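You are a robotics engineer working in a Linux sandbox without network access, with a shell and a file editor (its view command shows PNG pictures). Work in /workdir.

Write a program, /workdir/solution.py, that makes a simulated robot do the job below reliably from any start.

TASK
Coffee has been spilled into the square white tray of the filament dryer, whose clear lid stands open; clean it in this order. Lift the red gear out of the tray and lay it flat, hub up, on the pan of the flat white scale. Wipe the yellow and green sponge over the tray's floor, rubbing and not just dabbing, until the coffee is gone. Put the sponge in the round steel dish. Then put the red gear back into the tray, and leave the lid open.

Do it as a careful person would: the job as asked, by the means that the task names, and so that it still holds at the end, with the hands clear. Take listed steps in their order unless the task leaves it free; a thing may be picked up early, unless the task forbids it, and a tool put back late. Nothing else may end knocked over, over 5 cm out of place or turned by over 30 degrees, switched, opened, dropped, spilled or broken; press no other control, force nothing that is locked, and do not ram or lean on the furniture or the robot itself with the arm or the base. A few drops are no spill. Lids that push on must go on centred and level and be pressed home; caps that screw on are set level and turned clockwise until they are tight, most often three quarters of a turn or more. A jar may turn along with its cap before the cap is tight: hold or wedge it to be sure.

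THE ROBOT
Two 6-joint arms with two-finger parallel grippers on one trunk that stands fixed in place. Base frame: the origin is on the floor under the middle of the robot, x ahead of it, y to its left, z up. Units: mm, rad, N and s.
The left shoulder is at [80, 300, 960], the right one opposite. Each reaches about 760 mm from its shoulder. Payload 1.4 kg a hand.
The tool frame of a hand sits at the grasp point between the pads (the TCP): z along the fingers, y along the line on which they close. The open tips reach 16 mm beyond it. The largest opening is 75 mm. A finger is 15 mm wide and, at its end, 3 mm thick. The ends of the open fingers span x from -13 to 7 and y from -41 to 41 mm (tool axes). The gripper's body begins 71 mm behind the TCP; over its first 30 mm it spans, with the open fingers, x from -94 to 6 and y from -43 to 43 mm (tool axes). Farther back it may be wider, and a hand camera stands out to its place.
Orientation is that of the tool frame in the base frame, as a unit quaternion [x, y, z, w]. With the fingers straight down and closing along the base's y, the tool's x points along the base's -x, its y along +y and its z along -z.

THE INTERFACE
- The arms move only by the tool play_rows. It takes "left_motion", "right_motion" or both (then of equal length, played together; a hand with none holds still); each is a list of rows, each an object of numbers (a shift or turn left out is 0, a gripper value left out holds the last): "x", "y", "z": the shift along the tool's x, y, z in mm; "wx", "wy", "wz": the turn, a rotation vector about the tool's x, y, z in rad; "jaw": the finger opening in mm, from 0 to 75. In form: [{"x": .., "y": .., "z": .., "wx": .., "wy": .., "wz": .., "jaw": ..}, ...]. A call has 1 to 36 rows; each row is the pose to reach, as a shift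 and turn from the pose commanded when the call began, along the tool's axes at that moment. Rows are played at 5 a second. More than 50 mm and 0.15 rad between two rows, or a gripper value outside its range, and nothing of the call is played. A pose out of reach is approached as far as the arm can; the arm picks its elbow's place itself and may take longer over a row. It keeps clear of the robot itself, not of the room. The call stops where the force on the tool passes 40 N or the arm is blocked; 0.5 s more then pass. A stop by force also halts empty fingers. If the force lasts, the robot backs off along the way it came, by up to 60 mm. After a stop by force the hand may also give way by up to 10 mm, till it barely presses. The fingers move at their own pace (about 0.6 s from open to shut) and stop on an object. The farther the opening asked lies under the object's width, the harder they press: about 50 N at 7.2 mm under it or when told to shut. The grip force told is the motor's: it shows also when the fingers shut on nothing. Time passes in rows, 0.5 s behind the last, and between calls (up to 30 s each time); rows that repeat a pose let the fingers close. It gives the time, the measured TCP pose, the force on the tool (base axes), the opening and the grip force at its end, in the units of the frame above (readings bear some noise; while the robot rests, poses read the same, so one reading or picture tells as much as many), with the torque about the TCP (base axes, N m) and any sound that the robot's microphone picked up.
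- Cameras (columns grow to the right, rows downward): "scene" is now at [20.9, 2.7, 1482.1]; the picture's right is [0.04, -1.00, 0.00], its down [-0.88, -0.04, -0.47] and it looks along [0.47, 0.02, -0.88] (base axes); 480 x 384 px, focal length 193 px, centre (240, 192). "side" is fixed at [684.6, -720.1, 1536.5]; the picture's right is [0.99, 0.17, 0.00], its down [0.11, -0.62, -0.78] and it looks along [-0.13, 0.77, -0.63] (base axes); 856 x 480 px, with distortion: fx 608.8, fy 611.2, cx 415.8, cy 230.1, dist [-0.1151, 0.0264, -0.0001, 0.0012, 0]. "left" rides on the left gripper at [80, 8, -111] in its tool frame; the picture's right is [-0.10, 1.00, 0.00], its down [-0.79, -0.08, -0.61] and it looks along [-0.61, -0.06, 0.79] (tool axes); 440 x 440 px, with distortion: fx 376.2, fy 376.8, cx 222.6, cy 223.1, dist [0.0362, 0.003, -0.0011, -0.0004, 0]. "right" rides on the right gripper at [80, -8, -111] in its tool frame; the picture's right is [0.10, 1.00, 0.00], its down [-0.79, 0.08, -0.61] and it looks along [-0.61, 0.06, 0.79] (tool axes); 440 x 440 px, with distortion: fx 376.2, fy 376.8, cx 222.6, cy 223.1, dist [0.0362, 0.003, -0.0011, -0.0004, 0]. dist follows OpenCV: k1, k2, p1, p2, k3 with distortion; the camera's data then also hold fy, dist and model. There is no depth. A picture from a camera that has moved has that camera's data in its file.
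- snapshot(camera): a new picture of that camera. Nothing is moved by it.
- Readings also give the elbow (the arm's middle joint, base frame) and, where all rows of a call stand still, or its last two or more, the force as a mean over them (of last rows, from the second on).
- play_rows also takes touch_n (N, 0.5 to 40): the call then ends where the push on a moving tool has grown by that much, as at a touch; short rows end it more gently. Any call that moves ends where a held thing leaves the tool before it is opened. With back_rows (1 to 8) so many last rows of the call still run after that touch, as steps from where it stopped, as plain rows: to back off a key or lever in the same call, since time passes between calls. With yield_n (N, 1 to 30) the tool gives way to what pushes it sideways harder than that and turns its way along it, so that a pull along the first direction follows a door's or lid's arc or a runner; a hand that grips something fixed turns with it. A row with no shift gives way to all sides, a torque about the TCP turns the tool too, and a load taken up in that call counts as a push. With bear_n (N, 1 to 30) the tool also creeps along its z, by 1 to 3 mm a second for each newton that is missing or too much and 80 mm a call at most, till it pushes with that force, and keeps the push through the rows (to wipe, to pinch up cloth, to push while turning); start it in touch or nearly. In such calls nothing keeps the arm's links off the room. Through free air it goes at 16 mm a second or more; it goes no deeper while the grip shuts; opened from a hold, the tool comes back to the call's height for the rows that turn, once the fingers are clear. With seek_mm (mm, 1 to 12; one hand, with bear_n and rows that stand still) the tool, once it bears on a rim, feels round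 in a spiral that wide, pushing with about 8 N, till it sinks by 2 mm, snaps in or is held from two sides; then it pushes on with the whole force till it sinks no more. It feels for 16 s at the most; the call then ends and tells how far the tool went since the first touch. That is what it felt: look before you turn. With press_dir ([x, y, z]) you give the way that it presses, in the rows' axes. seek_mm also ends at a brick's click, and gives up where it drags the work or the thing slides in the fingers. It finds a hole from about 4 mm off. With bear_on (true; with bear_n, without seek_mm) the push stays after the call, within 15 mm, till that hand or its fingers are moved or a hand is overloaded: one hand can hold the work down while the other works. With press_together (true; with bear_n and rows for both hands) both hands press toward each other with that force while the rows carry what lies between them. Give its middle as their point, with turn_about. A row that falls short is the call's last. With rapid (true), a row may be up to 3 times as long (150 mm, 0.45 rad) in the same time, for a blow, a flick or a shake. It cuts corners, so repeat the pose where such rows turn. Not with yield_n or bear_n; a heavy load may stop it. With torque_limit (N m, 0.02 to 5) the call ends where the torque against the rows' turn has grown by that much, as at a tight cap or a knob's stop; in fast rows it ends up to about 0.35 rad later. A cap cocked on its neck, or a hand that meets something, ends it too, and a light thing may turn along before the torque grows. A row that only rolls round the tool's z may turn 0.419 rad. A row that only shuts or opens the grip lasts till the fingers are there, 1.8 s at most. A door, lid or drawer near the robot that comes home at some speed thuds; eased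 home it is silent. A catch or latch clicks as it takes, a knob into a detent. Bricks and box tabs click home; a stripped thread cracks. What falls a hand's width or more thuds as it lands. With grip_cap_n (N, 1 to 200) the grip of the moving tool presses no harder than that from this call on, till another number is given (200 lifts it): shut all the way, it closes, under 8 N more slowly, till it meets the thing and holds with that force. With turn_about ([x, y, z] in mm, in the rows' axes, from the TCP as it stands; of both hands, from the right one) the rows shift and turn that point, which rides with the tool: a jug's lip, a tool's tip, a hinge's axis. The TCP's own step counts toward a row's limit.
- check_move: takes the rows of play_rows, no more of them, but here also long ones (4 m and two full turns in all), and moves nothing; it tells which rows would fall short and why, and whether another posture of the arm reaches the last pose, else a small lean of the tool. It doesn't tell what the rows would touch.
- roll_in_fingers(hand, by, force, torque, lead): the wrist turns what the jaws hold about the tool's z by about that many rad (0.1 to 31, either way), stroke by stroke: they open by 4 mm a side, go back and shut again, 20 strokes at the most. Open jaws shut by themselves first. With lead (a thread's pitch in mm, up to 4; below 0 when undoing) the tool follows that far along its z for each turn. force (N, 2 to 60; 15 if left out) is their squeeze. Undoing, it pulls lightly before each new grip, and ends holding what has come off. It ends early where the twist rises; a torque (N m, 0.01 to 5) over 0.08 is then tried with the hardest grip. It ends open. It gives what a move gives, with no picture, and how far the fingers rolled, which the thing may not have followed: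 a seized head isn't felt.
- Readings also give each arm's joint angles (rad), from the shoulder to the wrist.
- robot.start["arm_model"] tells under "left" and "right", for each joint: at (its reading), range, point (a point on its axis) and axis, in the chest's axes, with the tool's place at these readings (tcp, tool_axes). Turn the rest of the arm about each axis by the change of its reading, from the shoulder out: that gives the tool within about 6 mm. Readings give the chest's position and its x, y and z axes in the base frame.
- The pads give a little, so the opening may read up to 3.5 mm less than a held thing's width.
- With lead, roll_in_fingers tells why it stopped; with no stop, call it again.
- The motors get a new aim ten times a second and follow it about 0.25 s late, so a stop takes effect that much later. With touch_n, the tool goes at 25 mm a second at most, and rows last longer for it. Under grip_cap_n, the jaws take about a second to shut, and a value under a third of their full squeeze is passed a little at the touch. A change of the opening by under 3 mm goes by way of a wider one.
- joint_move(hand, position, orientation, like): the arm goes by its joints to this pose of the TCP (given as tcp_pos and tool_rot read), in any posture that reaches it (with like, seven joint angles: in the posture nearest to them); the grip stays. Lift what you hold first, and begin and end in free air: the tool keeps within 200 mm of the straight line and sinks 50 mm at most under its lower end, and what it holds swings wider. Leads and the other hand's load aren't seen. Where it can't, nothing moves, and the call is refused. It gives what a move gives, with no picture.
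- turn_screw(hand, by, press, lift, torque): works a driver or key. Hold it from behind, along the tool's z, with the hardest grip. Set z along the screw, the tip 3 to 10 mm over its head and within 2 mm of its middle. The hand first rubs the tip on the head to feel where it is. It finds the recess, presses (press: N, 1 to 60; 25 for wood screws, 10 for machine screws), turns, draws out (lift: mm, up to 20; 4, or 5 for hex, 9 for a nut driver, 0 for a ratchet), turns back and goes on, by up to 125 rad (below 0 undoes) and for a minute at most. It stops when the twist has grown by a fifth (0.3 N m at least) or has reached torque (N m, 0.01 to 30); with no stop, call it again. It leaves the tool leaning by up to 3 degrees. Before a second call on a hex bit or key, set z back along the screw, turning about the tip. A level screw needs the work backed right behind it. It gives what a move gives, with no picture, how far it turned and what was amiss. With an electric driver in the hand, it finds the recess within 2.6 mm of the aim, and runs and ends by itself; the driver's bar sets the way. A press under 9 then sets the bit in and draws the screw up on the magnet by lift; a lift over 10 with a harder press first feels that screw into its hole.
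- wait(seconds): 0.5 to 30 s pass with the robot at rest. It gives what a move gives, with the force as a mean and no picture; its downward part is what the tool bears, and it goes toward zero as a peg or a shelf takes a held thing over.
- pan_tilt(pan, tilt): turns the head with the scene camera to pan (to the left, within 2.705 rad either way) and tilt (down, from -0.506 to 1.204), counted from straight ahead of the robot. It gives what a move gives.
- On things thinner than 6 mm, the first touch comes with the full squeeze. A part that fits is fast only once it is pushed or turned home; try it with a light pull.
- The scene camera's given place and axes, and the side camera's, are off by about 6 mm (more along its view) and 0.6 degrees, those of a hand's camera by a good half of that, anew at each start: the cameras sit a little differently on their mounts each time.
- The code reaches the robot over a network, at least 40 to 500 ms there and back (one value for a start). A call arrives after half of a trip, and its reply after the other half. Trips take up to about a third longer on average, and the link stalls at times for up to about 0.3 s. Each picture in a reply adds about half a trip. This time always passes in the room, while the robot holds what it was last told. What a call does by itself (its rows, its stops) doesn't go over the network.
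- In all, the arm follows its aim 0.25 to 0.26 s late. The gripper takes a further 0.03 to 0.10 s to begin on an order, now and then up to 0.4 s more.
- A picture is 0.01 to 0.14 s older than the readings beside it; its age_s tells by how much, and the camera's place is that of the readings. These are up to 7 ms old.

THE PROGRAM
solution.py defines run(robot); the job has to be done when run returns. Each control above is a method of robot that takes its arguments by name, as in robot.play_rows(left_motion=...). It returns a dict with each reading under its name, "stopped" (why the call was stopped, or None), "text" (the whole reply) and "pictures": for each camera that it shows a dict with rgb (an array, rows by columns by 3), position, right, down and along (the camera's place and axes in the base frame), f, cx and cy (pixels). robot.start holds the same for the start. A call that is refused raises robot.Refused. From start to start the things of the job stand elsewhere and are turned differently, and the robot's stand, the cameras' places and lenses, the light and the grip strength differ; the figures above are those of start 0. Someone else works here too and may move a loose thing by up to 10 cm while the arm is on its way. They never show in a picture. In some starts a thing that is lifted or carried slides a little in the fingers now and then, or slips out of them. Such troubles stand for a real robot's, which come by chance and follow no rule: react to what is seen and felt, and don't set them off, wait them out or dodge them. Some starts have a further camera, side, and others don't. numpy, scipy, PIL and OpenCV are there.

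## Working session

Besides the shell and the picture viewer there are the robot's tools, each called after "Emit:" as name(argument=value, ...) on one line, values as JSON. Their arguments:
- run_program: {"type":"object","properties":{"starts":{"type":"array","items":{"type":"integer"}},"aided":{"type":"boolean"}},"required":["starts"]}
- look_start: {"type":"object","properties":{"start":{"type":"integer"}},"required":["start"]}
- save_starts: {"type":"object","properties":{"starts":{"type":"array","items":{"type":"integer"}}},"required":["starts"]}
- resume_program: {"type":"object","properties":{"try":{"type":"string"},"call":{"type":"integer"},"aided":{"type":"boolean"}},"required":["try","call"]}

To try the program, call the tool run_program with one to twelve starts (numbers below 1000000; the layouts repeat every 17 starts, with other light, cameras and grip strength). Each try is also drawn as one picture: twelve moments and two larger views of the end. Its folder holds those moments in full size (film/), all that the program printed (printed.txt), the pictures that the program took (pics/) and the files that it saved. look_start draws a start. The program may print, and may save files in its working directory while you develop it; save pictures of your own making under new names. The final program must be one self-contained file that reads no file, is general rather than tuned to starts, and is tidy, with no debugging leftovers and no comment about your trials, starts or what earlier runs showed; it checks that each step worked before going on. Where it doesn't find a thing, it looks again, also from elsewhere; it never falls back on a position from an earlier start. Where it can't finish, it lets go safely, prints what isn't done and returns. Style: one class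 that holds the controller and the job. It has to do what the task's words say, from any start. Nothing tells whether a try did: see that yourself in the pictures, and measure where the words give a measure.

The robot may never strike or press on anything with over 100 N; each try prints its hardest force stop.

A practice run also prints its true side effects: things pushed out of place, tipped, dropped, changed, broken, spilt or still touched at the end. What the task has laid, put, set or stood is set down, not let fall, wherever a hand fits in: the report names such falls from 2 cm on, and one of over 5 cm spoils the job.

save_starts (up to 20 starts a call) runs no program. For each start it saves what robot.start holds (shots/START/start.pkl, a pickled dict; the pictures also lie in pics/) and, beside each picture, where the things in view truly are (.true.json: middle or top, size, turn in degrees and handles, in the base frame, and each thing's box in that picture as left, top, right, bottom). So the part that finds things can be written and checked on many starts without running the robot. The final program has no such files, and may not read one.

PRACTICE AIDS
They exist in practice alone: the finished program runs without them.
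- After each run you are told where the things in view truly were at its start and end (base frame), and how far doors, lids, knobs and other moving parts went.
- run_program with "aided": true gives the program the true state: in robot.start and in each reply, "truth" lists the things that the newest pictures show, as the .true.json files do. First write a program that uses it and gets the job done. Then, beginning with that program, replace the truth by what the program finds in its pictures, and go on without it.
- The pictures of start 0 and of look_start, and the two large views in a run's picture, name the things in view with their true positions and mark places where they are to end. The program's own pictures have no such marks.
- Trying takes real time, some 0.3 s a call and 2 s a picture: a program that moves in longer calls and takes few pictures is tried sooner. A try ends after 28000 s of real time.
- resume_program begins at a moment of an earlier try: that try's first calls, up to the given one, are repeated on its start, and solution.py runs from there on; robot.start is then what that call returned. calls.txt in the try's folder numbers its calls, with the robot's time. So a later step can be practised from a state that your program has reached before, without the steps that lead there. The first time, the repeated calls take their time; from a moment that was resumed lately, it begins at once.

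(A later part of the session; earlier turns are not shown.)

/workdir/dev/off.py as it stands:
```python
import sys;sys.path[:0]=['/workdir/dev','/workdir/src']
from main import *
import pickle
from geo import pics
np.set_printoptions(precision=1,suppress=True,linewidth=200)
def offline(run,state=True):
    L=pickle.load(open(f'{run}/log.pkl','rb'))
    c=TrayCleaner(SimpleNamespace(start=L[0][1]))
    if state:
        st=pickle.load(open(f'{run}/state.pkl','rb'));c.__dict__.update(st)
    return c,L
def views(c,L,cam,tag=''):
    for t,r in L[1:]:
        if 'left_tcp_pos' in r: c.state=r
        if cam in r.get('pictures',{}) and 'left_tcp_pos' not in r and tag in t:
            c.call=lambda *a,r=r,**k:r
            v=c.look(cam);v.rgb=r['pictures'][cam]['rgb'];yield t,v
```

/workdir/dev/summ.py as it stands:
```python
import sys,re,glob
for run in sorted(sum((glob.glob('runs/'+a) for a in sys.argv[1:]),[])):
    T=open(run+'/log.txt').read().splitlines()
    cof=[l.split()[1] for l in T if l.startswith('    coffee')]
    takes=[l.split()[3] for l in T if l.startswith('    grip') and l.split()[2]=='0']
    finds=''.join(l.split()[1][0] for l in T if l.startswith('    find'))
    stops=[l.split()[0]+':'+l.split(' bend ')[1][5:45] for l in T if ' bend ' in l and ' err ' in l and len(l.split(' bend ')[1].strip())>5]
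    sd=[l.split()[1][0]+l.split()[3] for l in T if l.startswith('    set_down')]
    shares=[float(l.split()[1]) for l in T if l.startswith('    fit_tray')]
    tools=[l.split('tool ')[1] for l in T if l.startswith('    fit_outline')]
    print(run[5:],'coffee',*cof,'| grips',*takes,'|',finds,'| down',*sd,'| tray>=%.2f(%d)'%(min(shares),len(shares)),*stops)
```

Emit:
run_program(starts=[30006,30007,30008,30009,30010,30011,30012,30013,30014,30015,30016,30017])

```text
start 30006: the program ran to its end; ended at 251 s after 136 calls; force stops 0; side effects: none; picture: runs/019_start30006/film.png
truly, at the start (base frame, mm): printed gear middle [530.0, 99.0, 818.0], turned -45.0 degrees; parts scale pan top [356.0, 151.0, 778.0], turned -45.0 degrees; sponge middle [536.0, -232.0, 776.0]; marble dish middle [690.0, -144.0, 781.0], turned 135.0 degrees; dryer chamber top [530.0, 35.0, 809.0], turned -45.0 degrees; printed bearing block middle [361.0, 346.0, 771.0], turned -45.0 degrees; printer stop key middle [508.0, 353.0, 790.0], slid to -0.0 (shut 0.0, open 2.0); parts scale middle [343.0, 138.0, 769.0], turned -45.0 degrees; build plate middle [488.0, 488.0, 847.0], turned -45.0 degrees; bed carriage middle [488.0, 488.0, 836.0], slid to 0.0 (shut 0.0, open 130.0); filament spool middle [216.0, 499.0, 782.0], turned -25.0 degrees; filament printer middle [553.0, 522.0, 943.0], turned -45.0 degrees; filament dryer lid middle [632.0, 137.0, 940.0], turned to 105.0 degrees (shut 0.0, open 105.0); print head middle [531.0, 531.0, 1017.0], slid to 0.0 (shut -60.0, open 60.0); parts scale tare button middle [321.0, 38.0, 779.0], slid to -0.0 (shut 0.0, open 2.0); print head cable middle [561.0, 456.0, 1094.0]
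truly, at the end (base frame, mm): printed gear middle [536.0, 63.0, 818.0], turned -42.0 degrees; parts scale pan top [356.0, 151.0, 778.0], turned -45.0 degrees; sponge middle [692.0, -145.0, 790.0]; marble dish middle [690.0, -144.0, 781.0], turned 135.0 degrees; dryer chamber top [530.0, 35.0, 809.0], turned -45.0 degrees; printed bearing block middle [361.0, 346.0, 771.0], turned -45.0 degrees; filament spool middle [216.0, 499.0, 782.0], turned -25.0 degrees; parts scale middle [343.0, 138.0, 769.0], turned -45.0 degrees; build plate middle [488.0, 488.0, 847.0], turned -45.0 degrees; bed carriage middle [488.0, 488.0, 836.0], slid to 0.0 (shut 0.0, open 130.0); print head middle [531.0, 531.0, 1017.0], slid to 0.0 (shut -60.0, open 60.0); print head cable middle [561.0, 456.0, 1094.0]; glue stick middle [308.0, 612.0, 808.0], turned -45.0 degrees; parts scale tare button middle [321.0, 38.0, 779.0], slid to -0.0 (shut 0.0, open 2.0); filament tube middle [511.0, 548.0, 1114.0]; printer gantry middle [540.0, 572.0, 1027.0], slid to 0.0 (shut 0.0, open 135.0)
truly, parts that move: printer stop key slides from 0 (shut) to 2 (open) mm: -0 at the start, -0 to -0 on the way, -0 at the end; bed carriage slides from 0 (shut) to 130 (open) mm: 0 at the start, 0 to 0 on the way, 0 at the end; filament dryer lid turns from 0 (shut) to 105 (open) degrees: 105 at the start, 105 to 105 on the way, 105 at the end; print head slides from -60 (shut) to 60 (open) mm: 0 at the start, 0 to 0 on the way, 0 at the end; parts scale tare button slides from 0 (shut) to 2 (open) mm: -0 at the start, -0 to -0 on the way, -0 at the end; printer gantry slides from 0 (shut) to 135 (open) mm: 0 at the start, 0 to 0 on the way, 0 at the end; print key slides from 0 (shut) to 2 (open) mm: -0 at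 the start, -0 to -0 on the way, -0 at the end; turntable switch turns from -12 (shut) to 12 (open) degrees: -12 at the start, -12 to -12 on the way, -12 at the end
All steps are done.

start 30007: the program ran to its end; ended at 172 s after 113 calls; force stops 0; side effects: none; picture: runs/019_start30007/film.png
truly, at the start (base frame, mm): printed gear middle [495.0, 134.0, 818.0], turned -45.0 degrees; parts scale pan top [320.0, 186.0, 778.0], turned -45.0 degrees; sponge middle [503.0, -204.0, 776.0]; marble dish middle [653.0, -118.0, 781.0], turned -150.0 degrees; dryer chamber top [495.0, 71.0, 809.0], turned -45.0 degrees; printer stop key middle [473.0, 388.0, 790.0], slid to -0.0 (shut 0.0, open 2.0); print key middle [448.0, 413.0, 790.0], slid to -0.0 (shut 0.0, open 2.0); printed bearing block middle [325.0, 382.0, 771.0], turned -45.0 degrees; parts scale middle [308.0, 173.0, 769.0], turned -45.0 degrees; build plate middle [453.0, 523.0, 847.0], turned -45.0 degrees; bed carriage middle [453.0, 523.0, 836.0], slid to 0.0 (shut 0.0, open 130.0); filament dryer lid middle [597.0, 172.0, 940.0], turned to 105.0 degrees (shut 0.0, open 105.0); filament dryer middle [495.0, 71.0, 802.0], turned -45.0 degrees; filament dryer switch middle [376.0, 51.0, 785.0], turned to -12.0 degrees (shut -12.0, open 12.0); filament printer middle [518.0, 557.0, 943.0], turned -45.0 degrees; lower guide tube middle [640.0, 486.0, 898.0]
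truly, at the end (base frame, mm): printed gear middle [501.0, 104.0, 818.0], turned -43.0 degrees; parts scale pan top [320.0, 186.0, 778.0], turned -45.0 degrees; sponge middle [650.0, -122.0, 790.0]; marble dish middle [653.0, -118.0, 781.0], turned -150.0 degrees; dryer chamber top [495.0, 71.0, 809.0], turned -45.0 degrees; printed bearing block middle [325.0, 382.0, 771.0], turned -45.0 degrees; parts scale middle [308.0, 173.0, 769.0], turned -45.0 degrees; print key middle [448.0, 413.0, 790.0], slid to -0.0 (shut 0.0, open 2.0); printer stop key middle [473.0, 388.0, 790.0], slid to -0.0 (shut 0.0, open 2.0); build plate middle [453.0, 523.0, 847.0], turned -45.0 degrees; bed carriage middle [453.0, 523.0, 836.0], slid to 0.0 (shut 0.0, open 130.0); filament spool middle [180.0, 534.0, 782.0], turned -25.0 degrees; print head cable middle [526.0, 492.0, 1094.0]; print head middle [495.0, 566.0, 1017.0], slid to 0.0 (shut -60.0, open 60.0); filament dryer switch middle [376.0, 51.0, 785.0], turned to -12.0 degrees (shut -12.0, open 12.0); filament dryer lid middle [597.0, 172.0, 940.0], turned to 105.0 degrees (shut 0.0, open 105.0)
truly, parts that move: printer stop key slides from 0 (shut) to 2 (open) mm: -0 at the start, -0 to -0 on the way, -0 at the end; print key slides from 0 (shut) to 2 (open) mm: -0 at the start, -0 to -0 on the way, -0 at the end; bed carriage slides from 0 (shut) to 130 (open) mm: 0 at the start, 0 to 0 on the way, 0 at the end; filament dryer lid turns from 0 (shut) to 105 (open) degrees: 105 at the start, 105 to 105 on the way, 105 at the end; filament dryer switch turns from -12 (shut) to 12 (open) degrees: -12 at the start, -12 to -12 on the way, -12 at the end; print head slides from -60 (shut) to 60 (open) mm: 0 at the start,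 0 to 0 on the way, 0 at the end; turntable switch turns from -12 (shut) to 12 (open) degrees: -12 at the start, -12 to -12 on the way, -12 at the end; turntable plate turns from 0 (shut) to 360 (open) degrees: 0 at the start, 0 to 0 on the way, 0 at the end
All steps are done.

start 30008: the program ran to its end; ended at 215 s after 125 calls; force stops 0; side effects: none; picture: runs/019_start30008/film.png
truly, at the start (base frame, mm): printed gear middle [566.0, 134.0, 818.0], turned -45.0 degrees; parts scale pan top [391.0, 186.0, 778.0], turned -45.0 degrees; sponge middle [564.0, -168.0, 776.0]; marble dish middle [740.0, -130.0, 781.0], turned 135.0 degrees; dryer chamber top [566.0, 71.0, 809.0], turned -45.0 degrees; parts scale tare button middle [356.0, 74.0, 779.0], slid to -0.0 (shut 0.0, open 2.0); parts scale middle [378.0, 173.0, 769.0], turned -45.0 degrees; filament dryer switch middle [447.0, 51.0, 785.0], turned to -12.0 degrees (shut -12.0, open 12.0); printed bearing block middle [396.0, 382.0, 771.0], turned -45.0 degrees; filament dryer middle [566.0, 71.0, 802.0], turned -45.0 degrees; filament dryer lid middle [667.0, 172.0, 940.0], turned to 105.0 degrees (shut 0.0, open 105.0)
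truly, at the end (base frame, mm): printed gear middle [566.0, 102.0, 818.0], turned -46.0 degrees; parts scale pan top [391.0, 186.0, 778.0], turned -45.0 degrees; sponge middle [742.0, -125.0, 790.0]; marble dish middle [740.0, -130.0, 781.0], turned 135.0 degrees; dryer chamber top [566.0, 71.0, 809.0], turned -45.0 degrees; printed bearing block middle [396.0, 382.0, 771.0], turned -45.0 degrees; parts scale middle [378.0, 173.0, 769.0], turned -45.0 degrees; filament spool middle [251.0, 534.0, 782.0], turned -25.0 degrees; parts scale tare button middle [356.0, 74.0, 779.0], slid to -0.0 (shut 0.0, open 2.0); build plate middle [523.0, 523.0, 847.0], turned -45.0 degrees; bed carriage middle [523.0, 523.0, 836.0], slid to 0.0 (shut 0.0, open 130.0); glue stick middle [343.0, 647.0, 808.0], turned -45.0 degrees; print head middle [566.0, 566.0, 1017.0], slid to 0.0 (shut -60.0, open 60.0); print head cable middle [597.0, 492.0, 1094.0]; filament tube middle [546.0, 584.0, 1114.0]; filament dryer lid middle [667.0, 172.0, 940.0], turned to 105.0 degrees (shut 0.0, open 105.0)
truly, parts that move: parts scale tare button slides from 0 (shut) to 2 (open) mm: -0 at the start, -0 to -0 on the way, -0 at the end; filament dryer switch turns from -12 (shut) to 12 (open) degrees: -12 at the start, -12 to -12 on the way, -12 at the end; filament dryer lid turns from 0 (shut) to 105 (open) degrees: 105 at the start, 105 to 105 on the way, 105 at the end; print key slides from 0 (shut) to 2 (open) mm: -0 at the start, -0 to -0 on the way, -0 at the end; bed carriage slides from 0 (shut) to 130 (open) mm: 0 at the start, 0 to 0 on the way, 0 at the end; print head slides from -60 (shut) to 60 (open) mm: 0 at the start, 0 to 0 on the way, 0 at the end; printer stop key slides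 from 0 (shut) to 2 (open) mm: -0 at the start, -0 to -0 on the way, -0 at the end; turntable switch turns from -12 (shut) to 12 (open) degrees: -12 at the start, -12 to -12 on the way, -12 at the end
All steps are done.

start 30009: the program ran to its end; ended at 180 s after 127 calls; force stops 0; side effects: none; picture: runs/019_start30009/film.png
truly, at the start (base frame, mm): printed gear middle [566.0, 134.0, 818.0], turned -45.0 degrees; parts scale pan top [391.0, 186.0, 778.0], turned -45.0 degrees; sponge middle [490.0, -100.0, 776.0]; marble dish middle [699.0, -128.0, 781.0], turned -127.0 degrees; dryer chamber top [566.0, 71.0, 809.0], turned -45.0 degrees; parts scale tare button middle [356.0, 74.0, 779.0], slid to -0.0 (shut 0.0, open 2.0); parts scale middle [378.0, 173.0, 769.0], turned -45.0 degrees; filament dryer switch middle [447.0, 51.0, 785.0], turned to -12.0 degrees (shut -12.0, open 12.0); printed bearing block middle [396.0, 382.0, 771.0], turned -45.0 degrees; filament dryer middle [566.0, 71.0, 802.0], turned -45.0 degrees; filament dryer lid middle [667.0, 172.0, 940.0], turned to 105.0 degrees (shut 0.0, open 105.0)
truly, at the end (base frame, mm): printed gear middle [565.0, 99.0, 818.0], turned -44.0 degrees; parts scale pan top [391.0, 186.0, 778.0], turned -45.0 degrees; sponge middle [708.0, -126.0, 790.0]; marble dish middle [699.0, -128.0, 781.0], turned -126.0 degrees; dryer chamber top [566.0, 71.0, 809.0], turned -45.0 degrees; printed bearing block middle [396.0, 382.0, 771.0], turned -45.0 degrees; parts scale middle [378.0, 173.0, 769.0], turned -45.0 degrees; filament spool middle [251.0, 534.0, 782.0], turned -25.0 degrees; printer switch middle [387.0, 542.0, 786.0], turned to -12.0 degrees (shut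 -12.0, open 12.0); print key middle [519.0, 413.0, 790.0], slid to -0.0 (shut 0.0, open 2.0); parts scale tare button middle [356.0, 74.0, 779.0], slid to -0.0 (shut 0.0, open 2.0); printer stop key middle [544.0, 388.0, 790.0], slid to -0.0 (shut 0.0, open 2.0); build plate middle [523.0, 523.0, 847.0], turned -45.0 degrees; bed carriage middle [523.0, 523.0, 836.0], slid to 0.0 (shut 0.0, open 130.0); filament dryer switch middle [447.0, 51.0, 785.0], turned to -12.0 degrees (shut -12.0, open 12.0); glue stick middle [343.0, 647.0, 808.0], turned -45.0 degrees
truly, parts that move: parts scale tare button slides from 0 (shut) to 2 (open) mm: -0 at the start, -0 to -0 on the way, -0 at the end; filament dryer switch turns from -12 (shut) to 12 (open) degrees: -12 at the start, -12 to -12 on the way, -12 at the end; filament dryer lid turns from 0 (shut) to 105 (open) degrees: 105 at the start, 105 to 105 on the way, 105 at the end; printer switch turns from -12 (shut) to 12 (open) degrees: -12 at the start, -12 to -12 on the way, -12 at the end; print key slides from 0 (shut) to 2 (open) mm: -0 at the start, -0 to -0 on the way, -0 at the end; printer stop key slides from 0 (shut) to 2 (open) mm: -0 at the start, -0 to -0 on the way, -0 at the end; bed carriage slides from 0 (shut) to 130 (open) mm: 0 at the start, 0 to 0 on the way, 0 at the end; turntable switch turns from -12 (shut) to 12 (open) degrees: -12 at the start, -12 to -12 on the way, -12 at the end
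All steps are done.

start 30010: the program ran to its end; ended at 173 s after 114 calls; force stops 0; side effects: none; picture: runs/019_start30010/film.png
truly, at the start (base frame, mm): printed gear middle [601.0, 99.0, 818.0], turned -45.0 degrees; parts scale pan top [426.0, 151.0, 778.0], turned -45.0 degrees; sponge middle [571.0, -183.0, 776.0]; marble dish middle [786.0, -133.0, 781.0], turned 134.0 degrees; dryer chamber top [601.0, 35.0, 809.0], turned -45.0 degrees; printed bearing block middle [431.0, 346.0, 771.0], turned -45.0 degrees; parts scale middle [414.0, 138.0, 769.0], turned -45.0 degrees; print key middle [554.0, 378.0, 790.0], slid to -0.0 (shut 0.0, open 2.0); printer stop key middle [579.0, 353.0, 790.0], slid to -0.0 (shut 0.0, open 2.0); build plate middle [559.0, 488.0, 847.0], turned -45.0 degrees; filament spool middle [286.0, 499.0, 782.0], turned -25.0 degrees; bed carriage middle [559.0, 488.0, 836.0], slid to 0.0 (shut 0.0, open 130.0); parts scale tare button middle [392.0, 38.0, 779.0], slid to -0.0 (shut 0.0, open 2.0); glue stick middle [378.0, 612.0, 808.0], turned -45.0 degrees; filament printer middle [624.0, 522.0, 943.0], turned -45.0 degrees; print head middle [601.0, 531.0, 1017.0], slid to 0.0 (shut -60.0, open 60.0)
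truly, at the end (base frame, mm): printed gear middle [606.0, 61.0, 818.0], turned -48.0 degrees; parts scale pan top [426.0, 151.0, 778.0], turned -45.0 degrees; sponge middle [789.0, -138.0, 790.0]; marble dish middle [786.0, -133.0, 781.0], turned 134.0 degrees; dryer chamber top [601.0, 35.0, 809.0], turned -45.0 degrees; printed bearing block middle [431.0, 346.0, 771.0], turned -45.0 degrees; filament spool middle [286.0, 499.0, 782.0], turned -25.0 degrees; parts scale middle [414.0, 138.0, 769.0], turned -45.0 degrees; build plate middle [559.0, 488.0, 847.0], turned -45.0 degrees; bed carriage middle [559.0, 488.0, 836.0], slid to 0.0 (shut 0.0, open 130.0); glue stick middle [378.0, 612.0, 808.0], turned -45.0 degrees; parts scale tare button middle [392.0, 38.0, 779.0], slid to -0.0 (shut 0.0, open 2.0); print head middle [601.0, 531.0, 1017.0], slid to 0.0 (shut -60.0, open 60.0); print head cable middle [632.0, 456.0, 1094.0]; filament tube middle [582.0, 548.0, 1114.0]; printer gantry middle [611.0, 572.0, 1027.0], slid to 0.0 (shut 0.0, open 135.0)
truly, parts that move: print key slides from 0 (shut) to 2 (open) mm: -0 at the start, -0 to -0 on the way, -0 at the end; printer stop key slides from 0 (shut) to 2 (open) mm: -0 at the start, -0 to -0 on the way, -0 at the end; bed carriage slides from 0 (shut) to 130 (open) mm: 0 at the start, 0 to 0 on the way, 0 at the end; parts scale tare button slides from 0 (shut) to 2 (open) mm: -0 at the start, -0 to -0 on the way, -0 at the end; print head slides from -60 (shut) to 60 (open) mm: 0 at the start, 0 to 0 on the way, 0 at the end; printer switch turns from -12 (shut) to 12 (open) degrees: -12 at the start, -12 to -12 on the way, -12 at the end; filament dryer lid turns from 0 (shut) to 105 (open) degrees: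 105 at the start, 105 to 105 on the way, 105 at the end; turntable plate turns from 0 (shut) to 360 (open) degrees: 0 at the start, 0 to 0 on the way, 0 at the end
All steps are done.

start 30011: the program ran to its end; ended at 191 s after 114 calls; force stops 0; side effects: none; picture: runs/019_start30011/film.png
truly, at the start (base frame, mm): printed gear middle [636.0, 134.0, 818.0], turned -45.0 degrees; parts scale pan top [462.0, 186.0, 778.0], turned -45.0 degrees; sponge middle [646.0, -194.0, 776.0]; marble dish middle [795.0, -107.0, 781.0], turned 125.0 degrees; dryer chamber top [636.0, 71.0, 809.0], turned -45.0 degrees; printed bearing block middle [467.0, 382.0, 771.0], turned -45.0 degrees; parts scale middle [449.0, 173.0, 769.0], turned -45.0 degrees; print key middle [590.0, 413.0, 790.0], slid to -0.0 (shut 0.0, open 2.0); parts scale tare button middle [427.0, 74.0, 779.0], slid to -0.0 (shut 0.0, open 2.0); printer stop key middle [614.0, 388.0, 790.0], slid to -0.0 (shut 0.0, open 2.0); filament spool middle [322.0, 534.0, 782.0], turned -25.0 degrees; printer switch middle [457.0, 542.0, 786.0], turned to -12.0 degrees (shut -12.0, open 12.0); filament dryer switch middle [517.0, 51.0, 785.0], turned to -12.0 degrees (shut -12.0, open 12.0); build plate middle [594.0, 523.0, 847.0], turned -45.0 degrees; bed carriage middle [594.0, 523.0, 836.0], slid to 0.0 (shut 0.0, open 130.0); filament dryer middle [636.0, 71.0, 802.0], turned -45.0 degrees
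truly, at the end (base frame, mm): printed gear middle [642.0, 102.0, 818.0], turned -45.0 degrees; parts scale pan top [462.0, 186.0, 778.0], turned -45.0 degrees; sponge middle [788.0, -106.0, 790.0]; marble dish middle [795.0, -107.0, 781.0], turned 125.0 degrees; dryer chamber top [636.0, 71.0, 809.0], turned -45.0 degrees; printed bearing block middle [467.0, 382.0, 771.0], turned -45.0 degrees; filament spool middle [322.0, 534.0, 782.0], turned -25.0 degrees; parts scale middle [449.0, 173.0, 769.0], turned -45.0 degrees; printer switch middle [457.0, 542.0, 786.0], turned to -12.0 degrees (shut -12.0, open 12.0); parts scale tare button middle [427.0, 74.0, 779.0], slid to -0.0 (shut 0.0, open 2.0); print key middle [590.0, 413.0, 790.0], slid to -0.0 (shut 0.0, open 2.0); printer stop key middle [614.0, 388.0, 790.0], slid to -0.0 (shut 0.0, open 2.0); build plate middle [594.0, 523.0, 847.0], turned -45.0 degrees; glue stick middle [414.0, 647.0, 808.0], turned -45.0 degrees; bed carriage middle [594.0, 523.0, 836.0], slid to 0.0 (shut 0.0, open 130.0); filament dryer switch middle [517.0, 51.0, 785.0], turned to -12.0 degrees (shut -12.0, open 12.0)
truly, parts that move: print key slides from 0 (shut) to 2 (open) mm: -0 at the start, -0 to -0 on the way, -0 at the end; parts scale tare button slides from 0 (shut) to 2 (open) mm: -0 at the start, -0 to -0 on the way, -0 at the end; printer stop key slides from 0 (shut) to 2 (open) mm: -0 at the start, -0 to -0 on the way, -0 at the end; printer switch turns from -12 (shut) to 12 (open) degrees: -12 at the start, -12 to -12 on the way, -12 at the end; filament dryer switch turns from -12 (shut) to 12 (open) degrees: -12 at the start, -12 to -12 on the way, -12 at the end; bed carriage slides from 0 (shut) to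 130 (open) mm: 0 at the start, 0 to 0 on the way, 0 at the end; filament dryer lid turns from 0 (shut) to 105 (open) degrees: 105 at the start, 105 to 105 on the way, 105 at the end; turntable switch turns from -12 (shut) to 12 (open) degrees: -12 at the start, -12 to -12 on the way, -12 at the end
All steps are done.

start 30012: the program ran to its end; ended at 155 s after 112 calls; force stops 0; side effects: none; picture: runs/019_start30012/film.png
truly, at the start (base frame, mm): printed gear middle [566.0, 64.0, 818.0], turned -45.0 degrees; parts scale pan top [391.0, 115.0, 778.0], turned -45.0 degrees; sponge middle [577.0, -257.0, 776.0]; marble dish middle [704.0, -129.0, 781.0], turned 133.0 degrees; dryer chamber top [566.0, 0.0, 809.0], turned -45.0 degrees; printed bearing block middle [396.0, 311.0, 771.0], turned -45.0 degrees; print key middle [519.0, 342.0, 790.0], slid to -0.0 (shut 0.0, open 2.0); printer stop key middle [544.0, 317.0, 790.0], slid to -0.0 (shut 0.0, open 2.0); build plate middle [523.0, 453.0, 847.0], turned -45.0 degrees; bed carriage middle [523.0, 453.0, 836.0], slid to 0.0 (shut 0.0, open 130.0); parts scale middle [378.0, 103.0, 769.0], turned -45.0 degrees; filament spool middle [251.0, 463.0, 782.0], turned -25.0 degrees; filament printer middle [588.0, 486.0, 943.0], turned -45.0 degrees; print head middle [566.0, 495.0, 1017.0], slid to 0.0 (shut -60.0, open 60.0); glue stick middle [343.0, 576.0, 808.0], turned -45.0 degrees; print head cable middle [597.0, 421.0, 1094.0]
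truly, at the end (base frame, mm): printed gear middle [570.0, 31.0, 818.0], turned -41.0 degrees; parts scale pan top [391.0, 115.0, 778.0], turned -45.0 degrees; sponge middle [701.0, -129.0, 790.0]; marble dish middle [704.0, -129.0, 781.0], turned 133.0 degrees; dryer chamber top [566.0, 0.0, 809.0], turned -45.0 degrees; printed bearing block middle [396.0, 311.0, 771.0], turned -45.0 degrees; filament spool middle [251.0, 463.0, 782.0], turned -25.0 degrees; build plate middle [523.0, 453.0, 847.0], turned -45.0 degrees; bed carriage middle [523.0, 453.0, 836.0], slid to 0.0 (shut 0.0, open 130.0); parts scale middle [378.0, 103.0, 769.0], turned -45.0 degrees; glue stick middle [343.0, 576.0, 808.0], turned -45.0 degrees; print head middle [566.0, 495.0, 1017.0], slid to 0.0 (shut -60.0, open 60.0); print head cable middle [597.0, 421.0, 1094.0]; filament tube middle [546.0, 513.0, 1114.0]; printer gantry middle [576.0, 536.0, 1027.0], slid to 0.0 (shut 0.0, open 135.0); parts scale tare button middle [356.0, 3.0, 779.0], slid to -0.0 (shut 0.0, open 2.0)
truly, parts that move: print key slides from 0 (shut) to 2 (open) mm: -0 at the start, -0 to -0 on the way, -0 at the end; printer stop key slides from 0 (shut) to 2 (open) mm: -0 at the start, -0 to -0 on the way, -0 at the end; bed carriage slides from 0 (shut) to 130 (open) mm: 0 at the start, 0 to 0 on the way, 0 at the end; print head slides from -60 (shut) to 60 (open) mm: 0 at the start, 0 to 0 on the way, 0 at the end; parts scale tare button slides from 0 (shut) to 2 (open) mm: -0 at the start, -0 to -0 on the way, -0 at the end; printer switch turns from -12 (shut) to 12 (open) degrees: -12 at the start, -12 to -12 on the way, -12 at the end; filament dryer lid turns from 0 (shut) to 105 (open) degrees: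 105 at the start, 105 to 105 on the way, 105 at the end; turntable switch turns from -12 (shut) to 12 (open) degrees: -12 at the start, -12 to -12 on the way, -12 at the end
All steps are done.

start 30013: the program ran to its end; ended at 194 s after 125 calls; force stops 0; side effects: none; picture: runs/019_start30013/film.png
truly, at the start (base frame, mm): printed gear middle [530.0, 170.0, 818.0], turned -45.0 degrees; parts scale pan top [356.0, 221.0, 778.0], turned -45.0 degrees; sponge middle [458.0, -71.0, 776.0]; marble dish middle [671.0, -104.0, 781.0], turned 135.0 degrees; dryer chamber top [530.0, 106.0, 809.0], turned -45.0 degrees; parts scale middle [343.0, 209.0, 769.0], turned -45.0 degrees; printed bearing block middle [361.0, 417.0, 771.0], turned -45.0 degrees; printer stop key middle [508.0, 424.0, 790.0], slid to -0.0 (shut 0.0, open 2.0); print key middle [484.0, 448.0, 790.0], slid to -0.0 (shut 0.0, open 2.0); parts scale tare button middle [321.0, 109.0, 779.0], slid to -0.0 (shut 0.0, open 2.0); filament dryer switch middle [411.0, 86.0, 785.0], turned to -12.0 degrees (shut -12.0, open 12.0); filament dryer middle [530.0, 106.0, 802.0], turned -45.0 degrees; filament dryer lid middle [632.0, 208.0, 940.0], turned to 105.0 degrees (shut 0.0, open 105.0); build plate middle [488.0, 559.0, 847.0], turned -45.0 degrees; bed carriage middle [488.0, 559.0, 836.0], slid to 0.0 (shut 0.0, open 130.0); filament spool middle [216.0, 569.0, 782.0], turned -25.0 degrees
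truly, at the end (base frame, mm): printed gear middle [534.0, 134.0, 818.0], turned -42.0 degrees; parts scale pan top [356.0, 221.0, 778.0], turned -45.0 degrees; sponge middle [676.0, -98.0, 790.0]; marble dish middle [671.0, -104.0, 781.0], turned 135.0 degrees; dryer chamber top [530.0, 106.0, 809.0], turned -45.0 degrees; printed bearing block middle [361.0, 417.0, 771.0], turned -45.0 degrees; parts scale middle [343.0, 209.0, 769.0], turned -45.0 degrees; parts scale tare button middle [321.0, 109.0, 779.0], slid to -0.0 (shut 0.0, open 2.0); filament dryer switch middle [411.0, 86.0, 785.0], turned to -12.0 degrees (shut -12.0, open 12.0); filament spool middle [216.0, 569.0, 782.0], turned -25.0 degrees; build plate middle [488.0, 559.0, 847.0], turned -45.0 degrees; bed carriage middle [488.0, 559.0, 836.0], slid to 0.0 (shut 0.0, open 130.0); filament dryer lid middle [632.0, 208.0, 940.0], turned to 105.0 degrees (shut 0.0, open 105.0); print head cable middle [561.0, 527.0, 1094.0]; filament dryer middle [530.0, 106.0, 802.0], turned -45.0 degrees; print head middle [531.0, 601.0, 1017.0], slid to 0.0 (shut -60.0, open 60.0)
truly, parts that move: printer stop key slides from 0 (shut) to 2 (open) mm: -0 at the start, -0 to -0 on the way, -0 at the end; print key slides from 0 (shut) to 2 (open) mm: -0 at the start, -0 to -0 on the way, -0 at the end; parts scale tare button slides from 0 (shut) to 2 (open) mm: -0 at the start, -0 to -0 on the way, -0 at the end; filament dryer switch turns from -12 (shut) to 12 (open) degrees: -12 at the start, -12 to -12 on the way, -12 at the end; filament dryer lid turns from 0 (shut) to 105 (open) degrees: 105 at the start, 105 to 105 on the way, 105 at the end; bed carriage slides from 0 (shut) to 130 (open) mm: 0 at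 the start, 0 to 0 on the way, 0 at the end; turntable switch turns from -12 (shut) to 12 (open) degrees: -12 at the start, -12 to -12 on the way, -12 at the end; print head slides from -60 (shut) to 60 (open) mm: 0 at the start, 0 to 0 on the way, 0 at the end
All steps are done.

start 30014: the program ran to its end; ended at 179 s after 114 calls; force stops 0; side effects: none; picture: runs/019_start30014/film.png
truly, at the start (base frame, mm): printed gear middle [601.0, 99.0, 818.0], turned -45.0 degrees; parts scale pan top [426.0, 151.0, 778.0], turned -45.0 degrees; sponge middle [537.0, -141.0, 776.0]; marble dish middle [758.0, -161.0, 781.0], turned -159.0 degrees; dryer chamber top [601.0, 35.0, 809.0], turned -45.0 degrees; printed bearing block middle [431.0, 346.0, 771.0], turned -45.0 degrees; parts scale middle [414.0, 138.0, 769.0], turned -45.0 degrees; printer stop key middle [579.0, 353.0, 790.0], slid to -0.0 (shut 0.0, open 2.0); filament spool middle [286.0, 499.0, 782.0], turned -25.0 degrees; build plate middle [559.0, 488.0, 847.0], turned -45.0 degrees; bed carriage middle [559.0, 488.0, 836.0], slid to 0.0 (shut 0.0, open 130.0); parts scale tare button middle [392.0, 38.0, 779.0], slid to -0.0 (shut 0.0, open 2.0); glue stick middle [378.0, 612.0, 808.0], turned -45.0 degrees; filament printer middle [624.0, 522.0, 943.0], turned -45.0 degrees; print head middle [601.0, 531.0, 1017.0], slid to 0.0 (shut -60.0, open 60.0); filament dryer middle [601.0, 35.0, 802.0], turned -45.0 degrees
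truly, at the end (base frame, mm): printed gear middle [608.0, 67.0, 818.0], turned -47.0 degrees; parts scale pan top [426.0, 151.0, 778.0], turned -45.0 degrees; sponge middle [766.0, -157.0, 790.0]; marble dish middle [758.0, -161.0, 781.0], turned -159.0 degrees; dryer chamber top [601.0, 35.0, 809.0], turned -45.0 degrees; printed bearing block middle [431.0, 346.0, 771.0], turned -45.0 degrees; filament spool middle [286.0, 499.0, 782.0], turned -25.0 degrees; parts scale middle [414.0, 138.0, 769.0], turned -45.0 degrees; build plate middle [559.0, 488.0, 847.0], turned -45.0 degrees; bed carriage middle [559.0, 488.0, 836.0], slid to 0.0 (shut 0.0, open 130.0); glue stick middle [378.0, 612.0, 808.0], turned -45.0 degrees; parts scale tare button middle [392.0, 38.0, 779.0], slid to -0.0 (shut 0.0, open 2.0); print head middle [601.0, 531.0, 1017.0], slid to 0.0 (shut -60.0, open 60.0); print head cable middle [632.0, 456.0, 1094.0]; filament tube middle [582.0, 548.0, 1114.0]; printer gantry middle [611.0, 572.0, 1027.0], slid to 0.0 (shut 0.0, open 135.0)
truly, parts that move: printer stop key slides from 0 (shut) to 2 (open) mm: -0 at the start, -0 to -0 on the way, -0 at the end; bed carriage slides from 0 (shut) to 130 (open) mm: 0 at the start, 0 to 0 on the way, 0 at the end; parts scale tare button slides from 0 (shut) to 2 (open) mm: -0 at the start, -0 to -0 on the way, -0 at the end; print head slides from -60 (shut) to 60 (open) mm: 0 at the start, 0 to 0 on the way, 0 at the end; print key slides from 0 (shut) to 2 (open) mm: -0 at the start, -0 to -0 on the way, -0 at the end; filament dryer lid turns from 0 (shut) to 105 (open) degrees: 105 at the start, 105 to 105 on the way, 105 at the end; turntable switch turns from -12 (shut) to 12 (open) degrees: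 -12 at the start, -12 to -12 on the way, -12 at the end; printer gantry slides from 0 (shut) to 135 (open) mm: 0 at the start, 0 to 0 on the way, 0 at the end
All steps are done.

start 30015: the program ran to its end; ended at 182 s after 112 calls; force stops 0; side effects: none; picture: runs/019_start30015/film.png
truly, at the start (base frame, mm): printed gear middle [530.0, 170.0, 818.0], turned -45.0 degrees; parts scale pan top [356.0, 221.0, 778.0], turned -45.0 degrees; sponge middle [508.0, -126.0, 776.0]; marble dish middle [657.0, -56.0, 781.0], turned -39.0 degrees; dryer chamber top [530.0, 106.0, 809.0], turned -45.0 degrees; parts scale middle [343.0, 209.0, 769.0], turned -45.0 degrees; parts scale tare button middle [321.0, 109.0, 779.0], slid to -0.0 (shut 0.0, open 2.0); filament dryer switch middle [411.0, 86.0, 785.0], turned to -12.0 degrees (shut -12.0, open 12.0); printed bearing block middle [361.0, 417.0, 771.0], turned -45.0 degrees; filament dryer middle [530.0, 106.0, 802.0], turned -45.0 degrees; filament dryer lid middle [632.0, 208.0, 940.0], turned to 105.0 degrees (shut 0.0, open 105.0); printer stop key middle [508.0, 424.0, 790.0], slid to -0.0 (shut 0.0, open 2.0); print key middle [484.0, 448.0, 790.0], slid to -0.0 (shut 0.0, open 2.0); print head cable middle [561.0, 527.0, 1094.0]
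truly, at the end (base frame, mm): printed gear middle [531.0, 139.0, 818.0], turned -49.0 degrees; parts scale pan top [356.0, 221.0, 778.0], turned -45.0 degrees; sponge middle [656.0, -48.0, 790.0]; marble dish middle [657.0, -56.0, 781.0], turned -39.0 degrees; dryer chamber top [530.0, 106.0, 809.0], turned -45.0 degrees; parts scale middle [343.0, 209.0, 769.0], turned -45.0 degrees; printed bearing block middle [361.0, 417.0, 771.0], turned -45.0 degrees; parts scale tare button middle [321.0, 109.0, 779.0], slid to -0.0 (shut 0.0, open 2.0); print key middle [484.0, 448.0, 790.0], slid to -0.0 (shut 0.0, open 2.0); printer stop key middle [508.0, 424.0, 790.0], slid to -0.0 (shut 0.0, open 2.0); filament dryer switch middle [411.0, 86.0, 785.0], turned to -12.0 degrees (shut -12.0, open 12.0); filament spool middle [216.0, 569.0, 782.0], turned -25.0 degrees; printer switch middle [351.0, 578.0, 786.0], turned to -12.0 degrees (shut -12.0, open 12.0); build plate middle [488.0, 559.0, 847.0], turned -45.0 degrees; bed carriage middle [488.0, 559.0, 836.0], slid to 0.0 (shut 0.0, open 130.0); filament dryer lid middle [632.0, 208.0, 940.0], turned to 105.0 degrees (shut 0.0, open 105.0)
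truly, parts that move: parts scale tare button slides from 0 (shut) to 2 (open) mm: -0 at the start, -0 to -0 on the way, -0 at the end; filament dryer switch turns from -12 (shut) to 12 (open) degrees: -12 at the start, -12 to -12 on the way, -12 at the end; filament dryer lid turns from 0 (shut) to 105 (open) degrees: 105 at the start, 105 to 105 on the way, 105 at the end; printer stop key slides from 0 (shut) to 2 (open) mm: -0 at the start, -0 to -0 on the way, -0 at the end; print key slides from 0 (shut) to 2 (open) mm: -0 at the start, -0 to -0 on the way, -0 at the end; printer switch turns from -12 (shut) to 12 (open) degrees: -12 at the start, -12 to -12 on the way, -12 at the end; bed carriage slides from 0 (shut) to 130 (open) mm: 0 at the start, 0 to 0 on the way, 0 at the end; turntable switch turns from -12 (shut) to 12 (open) degrees: -12 at the start, -12 to -12 on the way, -12 at the end
All steps are done.

start 30016: the program ran to its end; ended at 159 s after 112 calls; force stops 0; side effects: none; picture: runs/019_start30016/film.png
truly, at the start (base frame, mm): printed gear middle [530.0, 170.0, 818.0], turned -45.0 degrees; parts scale pan top [356.0, 221.0, 778.0], turned -45.0 degrees; sponge middle [503.0, -110.0, 776.0]; marble dish middle [720.0, -92.0, 781.0], turned 33.0 degrees; dryer chamber top [530.0, 106.0, 809.0], turned -45.0 degrees; parts scale tare button middle [321.0, 109.0, 779.0], slid to -0.0 (shut 0.0, open 2.0); parts scale middle [343.0, 209.0, 769.0], turned -45.0 degrees; filament dryer switch middle [411.0, 86.0, 785.0], turned to -12.0 degrees (shut -12.0, open 12.0); filament dryer middle [530.0, 106.0, 802.0], turned -45.0 degrees; printed bearing block middle [361.0, 417.0, 771.0], turned -45.0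 degrees; filament dryer lid middle [632.0, 208.0, 940.0], turned to 105.0 degrees (shut 0.0, open 105.0)
truly, at the end (base frame, mm): printed gear middle [531.0, 136.0, 818.0], turned -44.0 degrees; parts scale pan top [356.0, 221.0, 778.0], turned -45.0 degrees; sponge middle [718.0, -85.0, 790.0]; marble dish middle [720.0, -92.0, 781.0], turned 33.0 degrees; dryer chamber top [530.0, 106.0, 809.0], turned -45.0 degrees; parts scale middle [343.0, 209.0, 769.0], turned -45.0 degrees; printed bearing block middle [361.0, 417.0, 771.0], turned -45.0 degrees; parts scale tare button middle [321.0, 109.0, 779.0], slid to -0.0 (shut 0.0, open 2.0); filament spool middle [216.0, 569.0, 782.0], turned -25.0 degrees; build plate middle [488.0, 559.0, 847.0], turned -45.0 degrees; bed carriage middle [488.0, 559.0, 836.0], slid to 0.0 (shut 0.0, open 130.0); filament dryer lid middle [632.0, 208.0, 940.0], turned to 105.0 degrees (shut 0.0, open 105.0); print head cable middle [561.0, 527.0, 1094.0]; filament dryer middle [530.0, 106.0, 802.0], turned -45.0 degrees; print head middle [531.0, 601.0, 1017.0], slid to 0.0 (shut -60.0, open 60.0); glue stick middle [308.0, 682.0, 808.0], turned -45.0 degrees
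truly, parts that move: parts scale tare button slides from 0 (shut) to 2 (open) mm: -0 at the start, -0 to -0 on the way, -0 at the end; filament dryer switch turns from -12 (shut) to 12 (open) degrees: -12 at the start, -12 to -12 on the way, -12 at the end; filament dryer lid turns from 0 (shut) to 105 (open) degrees: 105 at the start, 105 to 105 on the way, 105 at the end; bed carriage slides from 0 (shut) to 130 (open) mm: 0 at the start, 0 to 0 on the way, 0 at the end; print head slides from -60 (shut) to 60 (open) mm: 0 at the start, 0 to 0 on the way, 0 at the end; turntable plate turns from 0 (shut) to 360 (open) degrees: 0 at the start, 0 to 0 on the way, 0 at the end; turntable switch turns from -12 (shut) to 12 (open) degrees: -12 at the start, -12 to -12 on the way, -12 at the end; top drawer unit drawer slides from 0 (shut) to 455 (open) mm: 0 at the start, 0 to 0 on the way, 0 at the end
All steps are done.

start 30017: the program ran to its end; ended at 167 s after 114 calls; force stops 0; side effects: none; picture: runs/019_start30017/film.png
truly, at the start (base frame, mm): printed gear middle [566.0, 134.0, 818.0], turned -45.0 degrees; parts scale pan top [391.0, 186.0, 778.0], turned -45.0 degrees; sponge middle [504.0, -121.0, 776.0]; marble dish middle [763.0, -120.0, 781.0], turned -53.0 degrees; dryer chamber top [566.0, 71.0, 809.0], turned -45.0 degrees; parts scale tare button middle [356.0, 74.0, 779.0], slid to -0.0 (shut 0.0, open 2.0); parts scale middle [378.0, 173.0, 769.0], turned -45.0 degrees; filament dryer switch middle [447.0, 51.0, 785.0], turned to -12.0 degrees (shut -12.0, open 12.0); printed bearing block middle [396.0, 382.0, 771.0], turned -45.0 degrees; filament dryer middle [566.0, 71.0, 802.0], turned -45.0 degrees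; filament dryer lid middle [667.0, 172.0, 940.0], turned to 105.0 degrees (shut 0.0, open 105.0)
truly, at the end (base frame, mm): printed gear middle [571.0, 99.0, 818.0], turned -42.0 degrees; parts scale pan top [391.0, 186.0, 778.0], turned -45.0 degrees; sponge middle [762.0, -110.0, 790.0]; marble dish middle [763.0, -120.0, 781.0], turned -53.0 degrees; dryer chamber top [566.0, 71.0, 809.0], turned -45.0 degrees; printed bearing block middle [396.0, 382.0, 771.0], turned -45.0 degrees; parts scale middle [378.0, 173.0, 769.0], turned -45.0 degrees; filament spool middle [251.0, 534.0, 782.0], turned -25.0 degrees; parts scale tare button middle [356.0, 74.0, 779.0], slid to -0.0 (shut 0.0, open 2.0); build plate middle [523.0, 523.0, 847.0], turned -45.0 degrees; bed carriage middle [523.0, 523.0, 836.0], slid to 0.0 (shut 0.0, open 130.0); filament dryer switch middle [447.0, 51.0, 785.0], turned to -12.0 degrees (shut -12.0, open 12.0); glue stick middle [343.0, 647.0, 808.0], turned -45.0 degrees; print head cable middle [597.0, 492.0, 1094.0]; print head middle [566.0, 566.0, 1017.0], slid to 0.0 (shut -60.0, open 60.0); filament tube middle [546.0, 584.0, 1114.0]
truly, parts that move: parts scale tare button slides from 0 (shut) to 2 (open) mm: -0 at the start, -0 to -0 on the way, -0 at the end; filament dryer switch turns from -12 (shut) to 12 (open) degrees: -12 at the start, -12 to -12 on the way, -12 at the end; filament dryer lid turns from 0 (shut) to 105 (open) degrees: 105 at the start, 105 to 105 on the way, 105 at the end; print key slides from 0 (shut) to 2 (open) mm: -0 at the start, -0 to -0 on the way, -0 at the end; bed carriage slides from 0 (shut) to 130 (open) mm: 0 at the start, 0 to 0 on the way, 0 at the end; print head slides from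 -60 (shut) to 60 (open) mm: 0 at the start, 0 to 0 on the way, 0 at the end; printer stop key slides from 0 (shut) to 2 (open) mm: -0 at the start, -0 to -0 on the way, -0 at the end; turntable switch turns from -12 (shut) to 12 (open) degrees: -12 at the start, -12 to -12 on the way, -12 at the end
All steps are done.
```

```bash
cd /workdir; cp src/main.py src/main_v4.py; python dev/summ.py '019*'; python dev/tint.py $(cd runs; ls -d 019*) | tail -12
```

```text
019_start30006 coffee 294 0 | grips 0.20 14.50 43.40 14.60 | tsdgsgggssggsg | down T-0.72 T12.05 T0.81 | tray>=0.75(3)
019_start30007 coffee 298 0 | grips 14.50 43.10 14.50 | tsdgsggssggsg | down T-0.41 T-1.77 T1.36 | tray>=0.76(3)
019_start30008 coffee 314 0 | grips 14.70 39.30 14.60 | tsdgsggssgggsg | down T-0.59 T9.03 T0.23 | tray>=0.73(3)
019_start30009 coffee 297 0 | grips 14.70 39.80 14.40 | tsdgsggssgggsg | down T-0.35 T7.46 T0.20 | tray>=0.72(3)
019_start30010 coffee 314 0 | grips 14.60 42.10 14.60 | tsdgsggssggsg | down T-0.89 T2.84 T0.30 | tray>=0.73(3)
019_start30011 coffee 296 0 | grips 14.60 40.10 14.30 | tsdgsggssggsg | down T-3.19 T1.50 T-0.93 | tray>=0.69(3)
019_start30012 coffee 297 0 | grips 14.50 44.90 14.70 | tsdgsggssggsg | down T-0.13 T6.17 T0.34 | tray>=0.72(3)
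019_start30013 coffee 298 0 | grips 14.60 45.70 14.40 | tsdgsggssgggsg | down T-1.89 T7.64 T2.83 | tray>=0.74(3)
019_start30014 coffee 300 0 | grips 14.80 45.70 14.60 | tsdgsggssggsg | down T-1.67 T11.18 T-1.11 | tray>=0.76(3)
019_start30015 coffee 298 0 | grips 14.70 44.20 14.40 | tsdgsggssggsg | down T-0.72 T9.68 T0.04 | tray>=0.75(3)
019_start30016 coffee 297 0 | grips 14.60 43.40 14.50 | tsdgsggssggsg | down T-0.95 T8.66 T0.12 | tray>=0.73(3)
019_start30017 coffee 316 0 | grips 14.60 43.40 14.50 | tsdgsggssggsg | down T-0.12 T7.58 T1.44 | tray>=0.71(3)
019_start30006 pre 0.51 n=141 | mean -0.002 max 0.002 out 0.026|
019_start30007 pre 0.50 n=142 | mean 0.005 max 0.010 out 0.028|
019_start30008 pre 0.62 n=152 | mean 0.003 max 0.010 out 0.017|
019_start30009 pre 0.50 n=141 | mean 0.007 max 0.012 out 0.020|
019_start30010 pre 0.65 n=150 | mean 0.004 max 0.010 out 0.010|
019_start30011 pre 0.51 n=141 | mean 0.004 max 0.011 out 0.011|
019_start30012 pre 0.52 n=143 | mean 0.006 max 0.013 out 0.016|
019_start30013 pre 0.51 n=143 | mean 0.004 max 0.010 out 0.024|
019_start30014 pre 0.55 n=142 | mean 0.004 max 0.014 out 0.011|
019_start30015 pre 0.52 n=142 | mean 0.004 max 0.011 out 0.029|
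019_start30016 pre 0.47 n=142 | mean 0.003 max 0.012 out 0.029|
019_start30017 pre 0.56 n=153 | mean 0.006 max 0.012 out 0.023|
```

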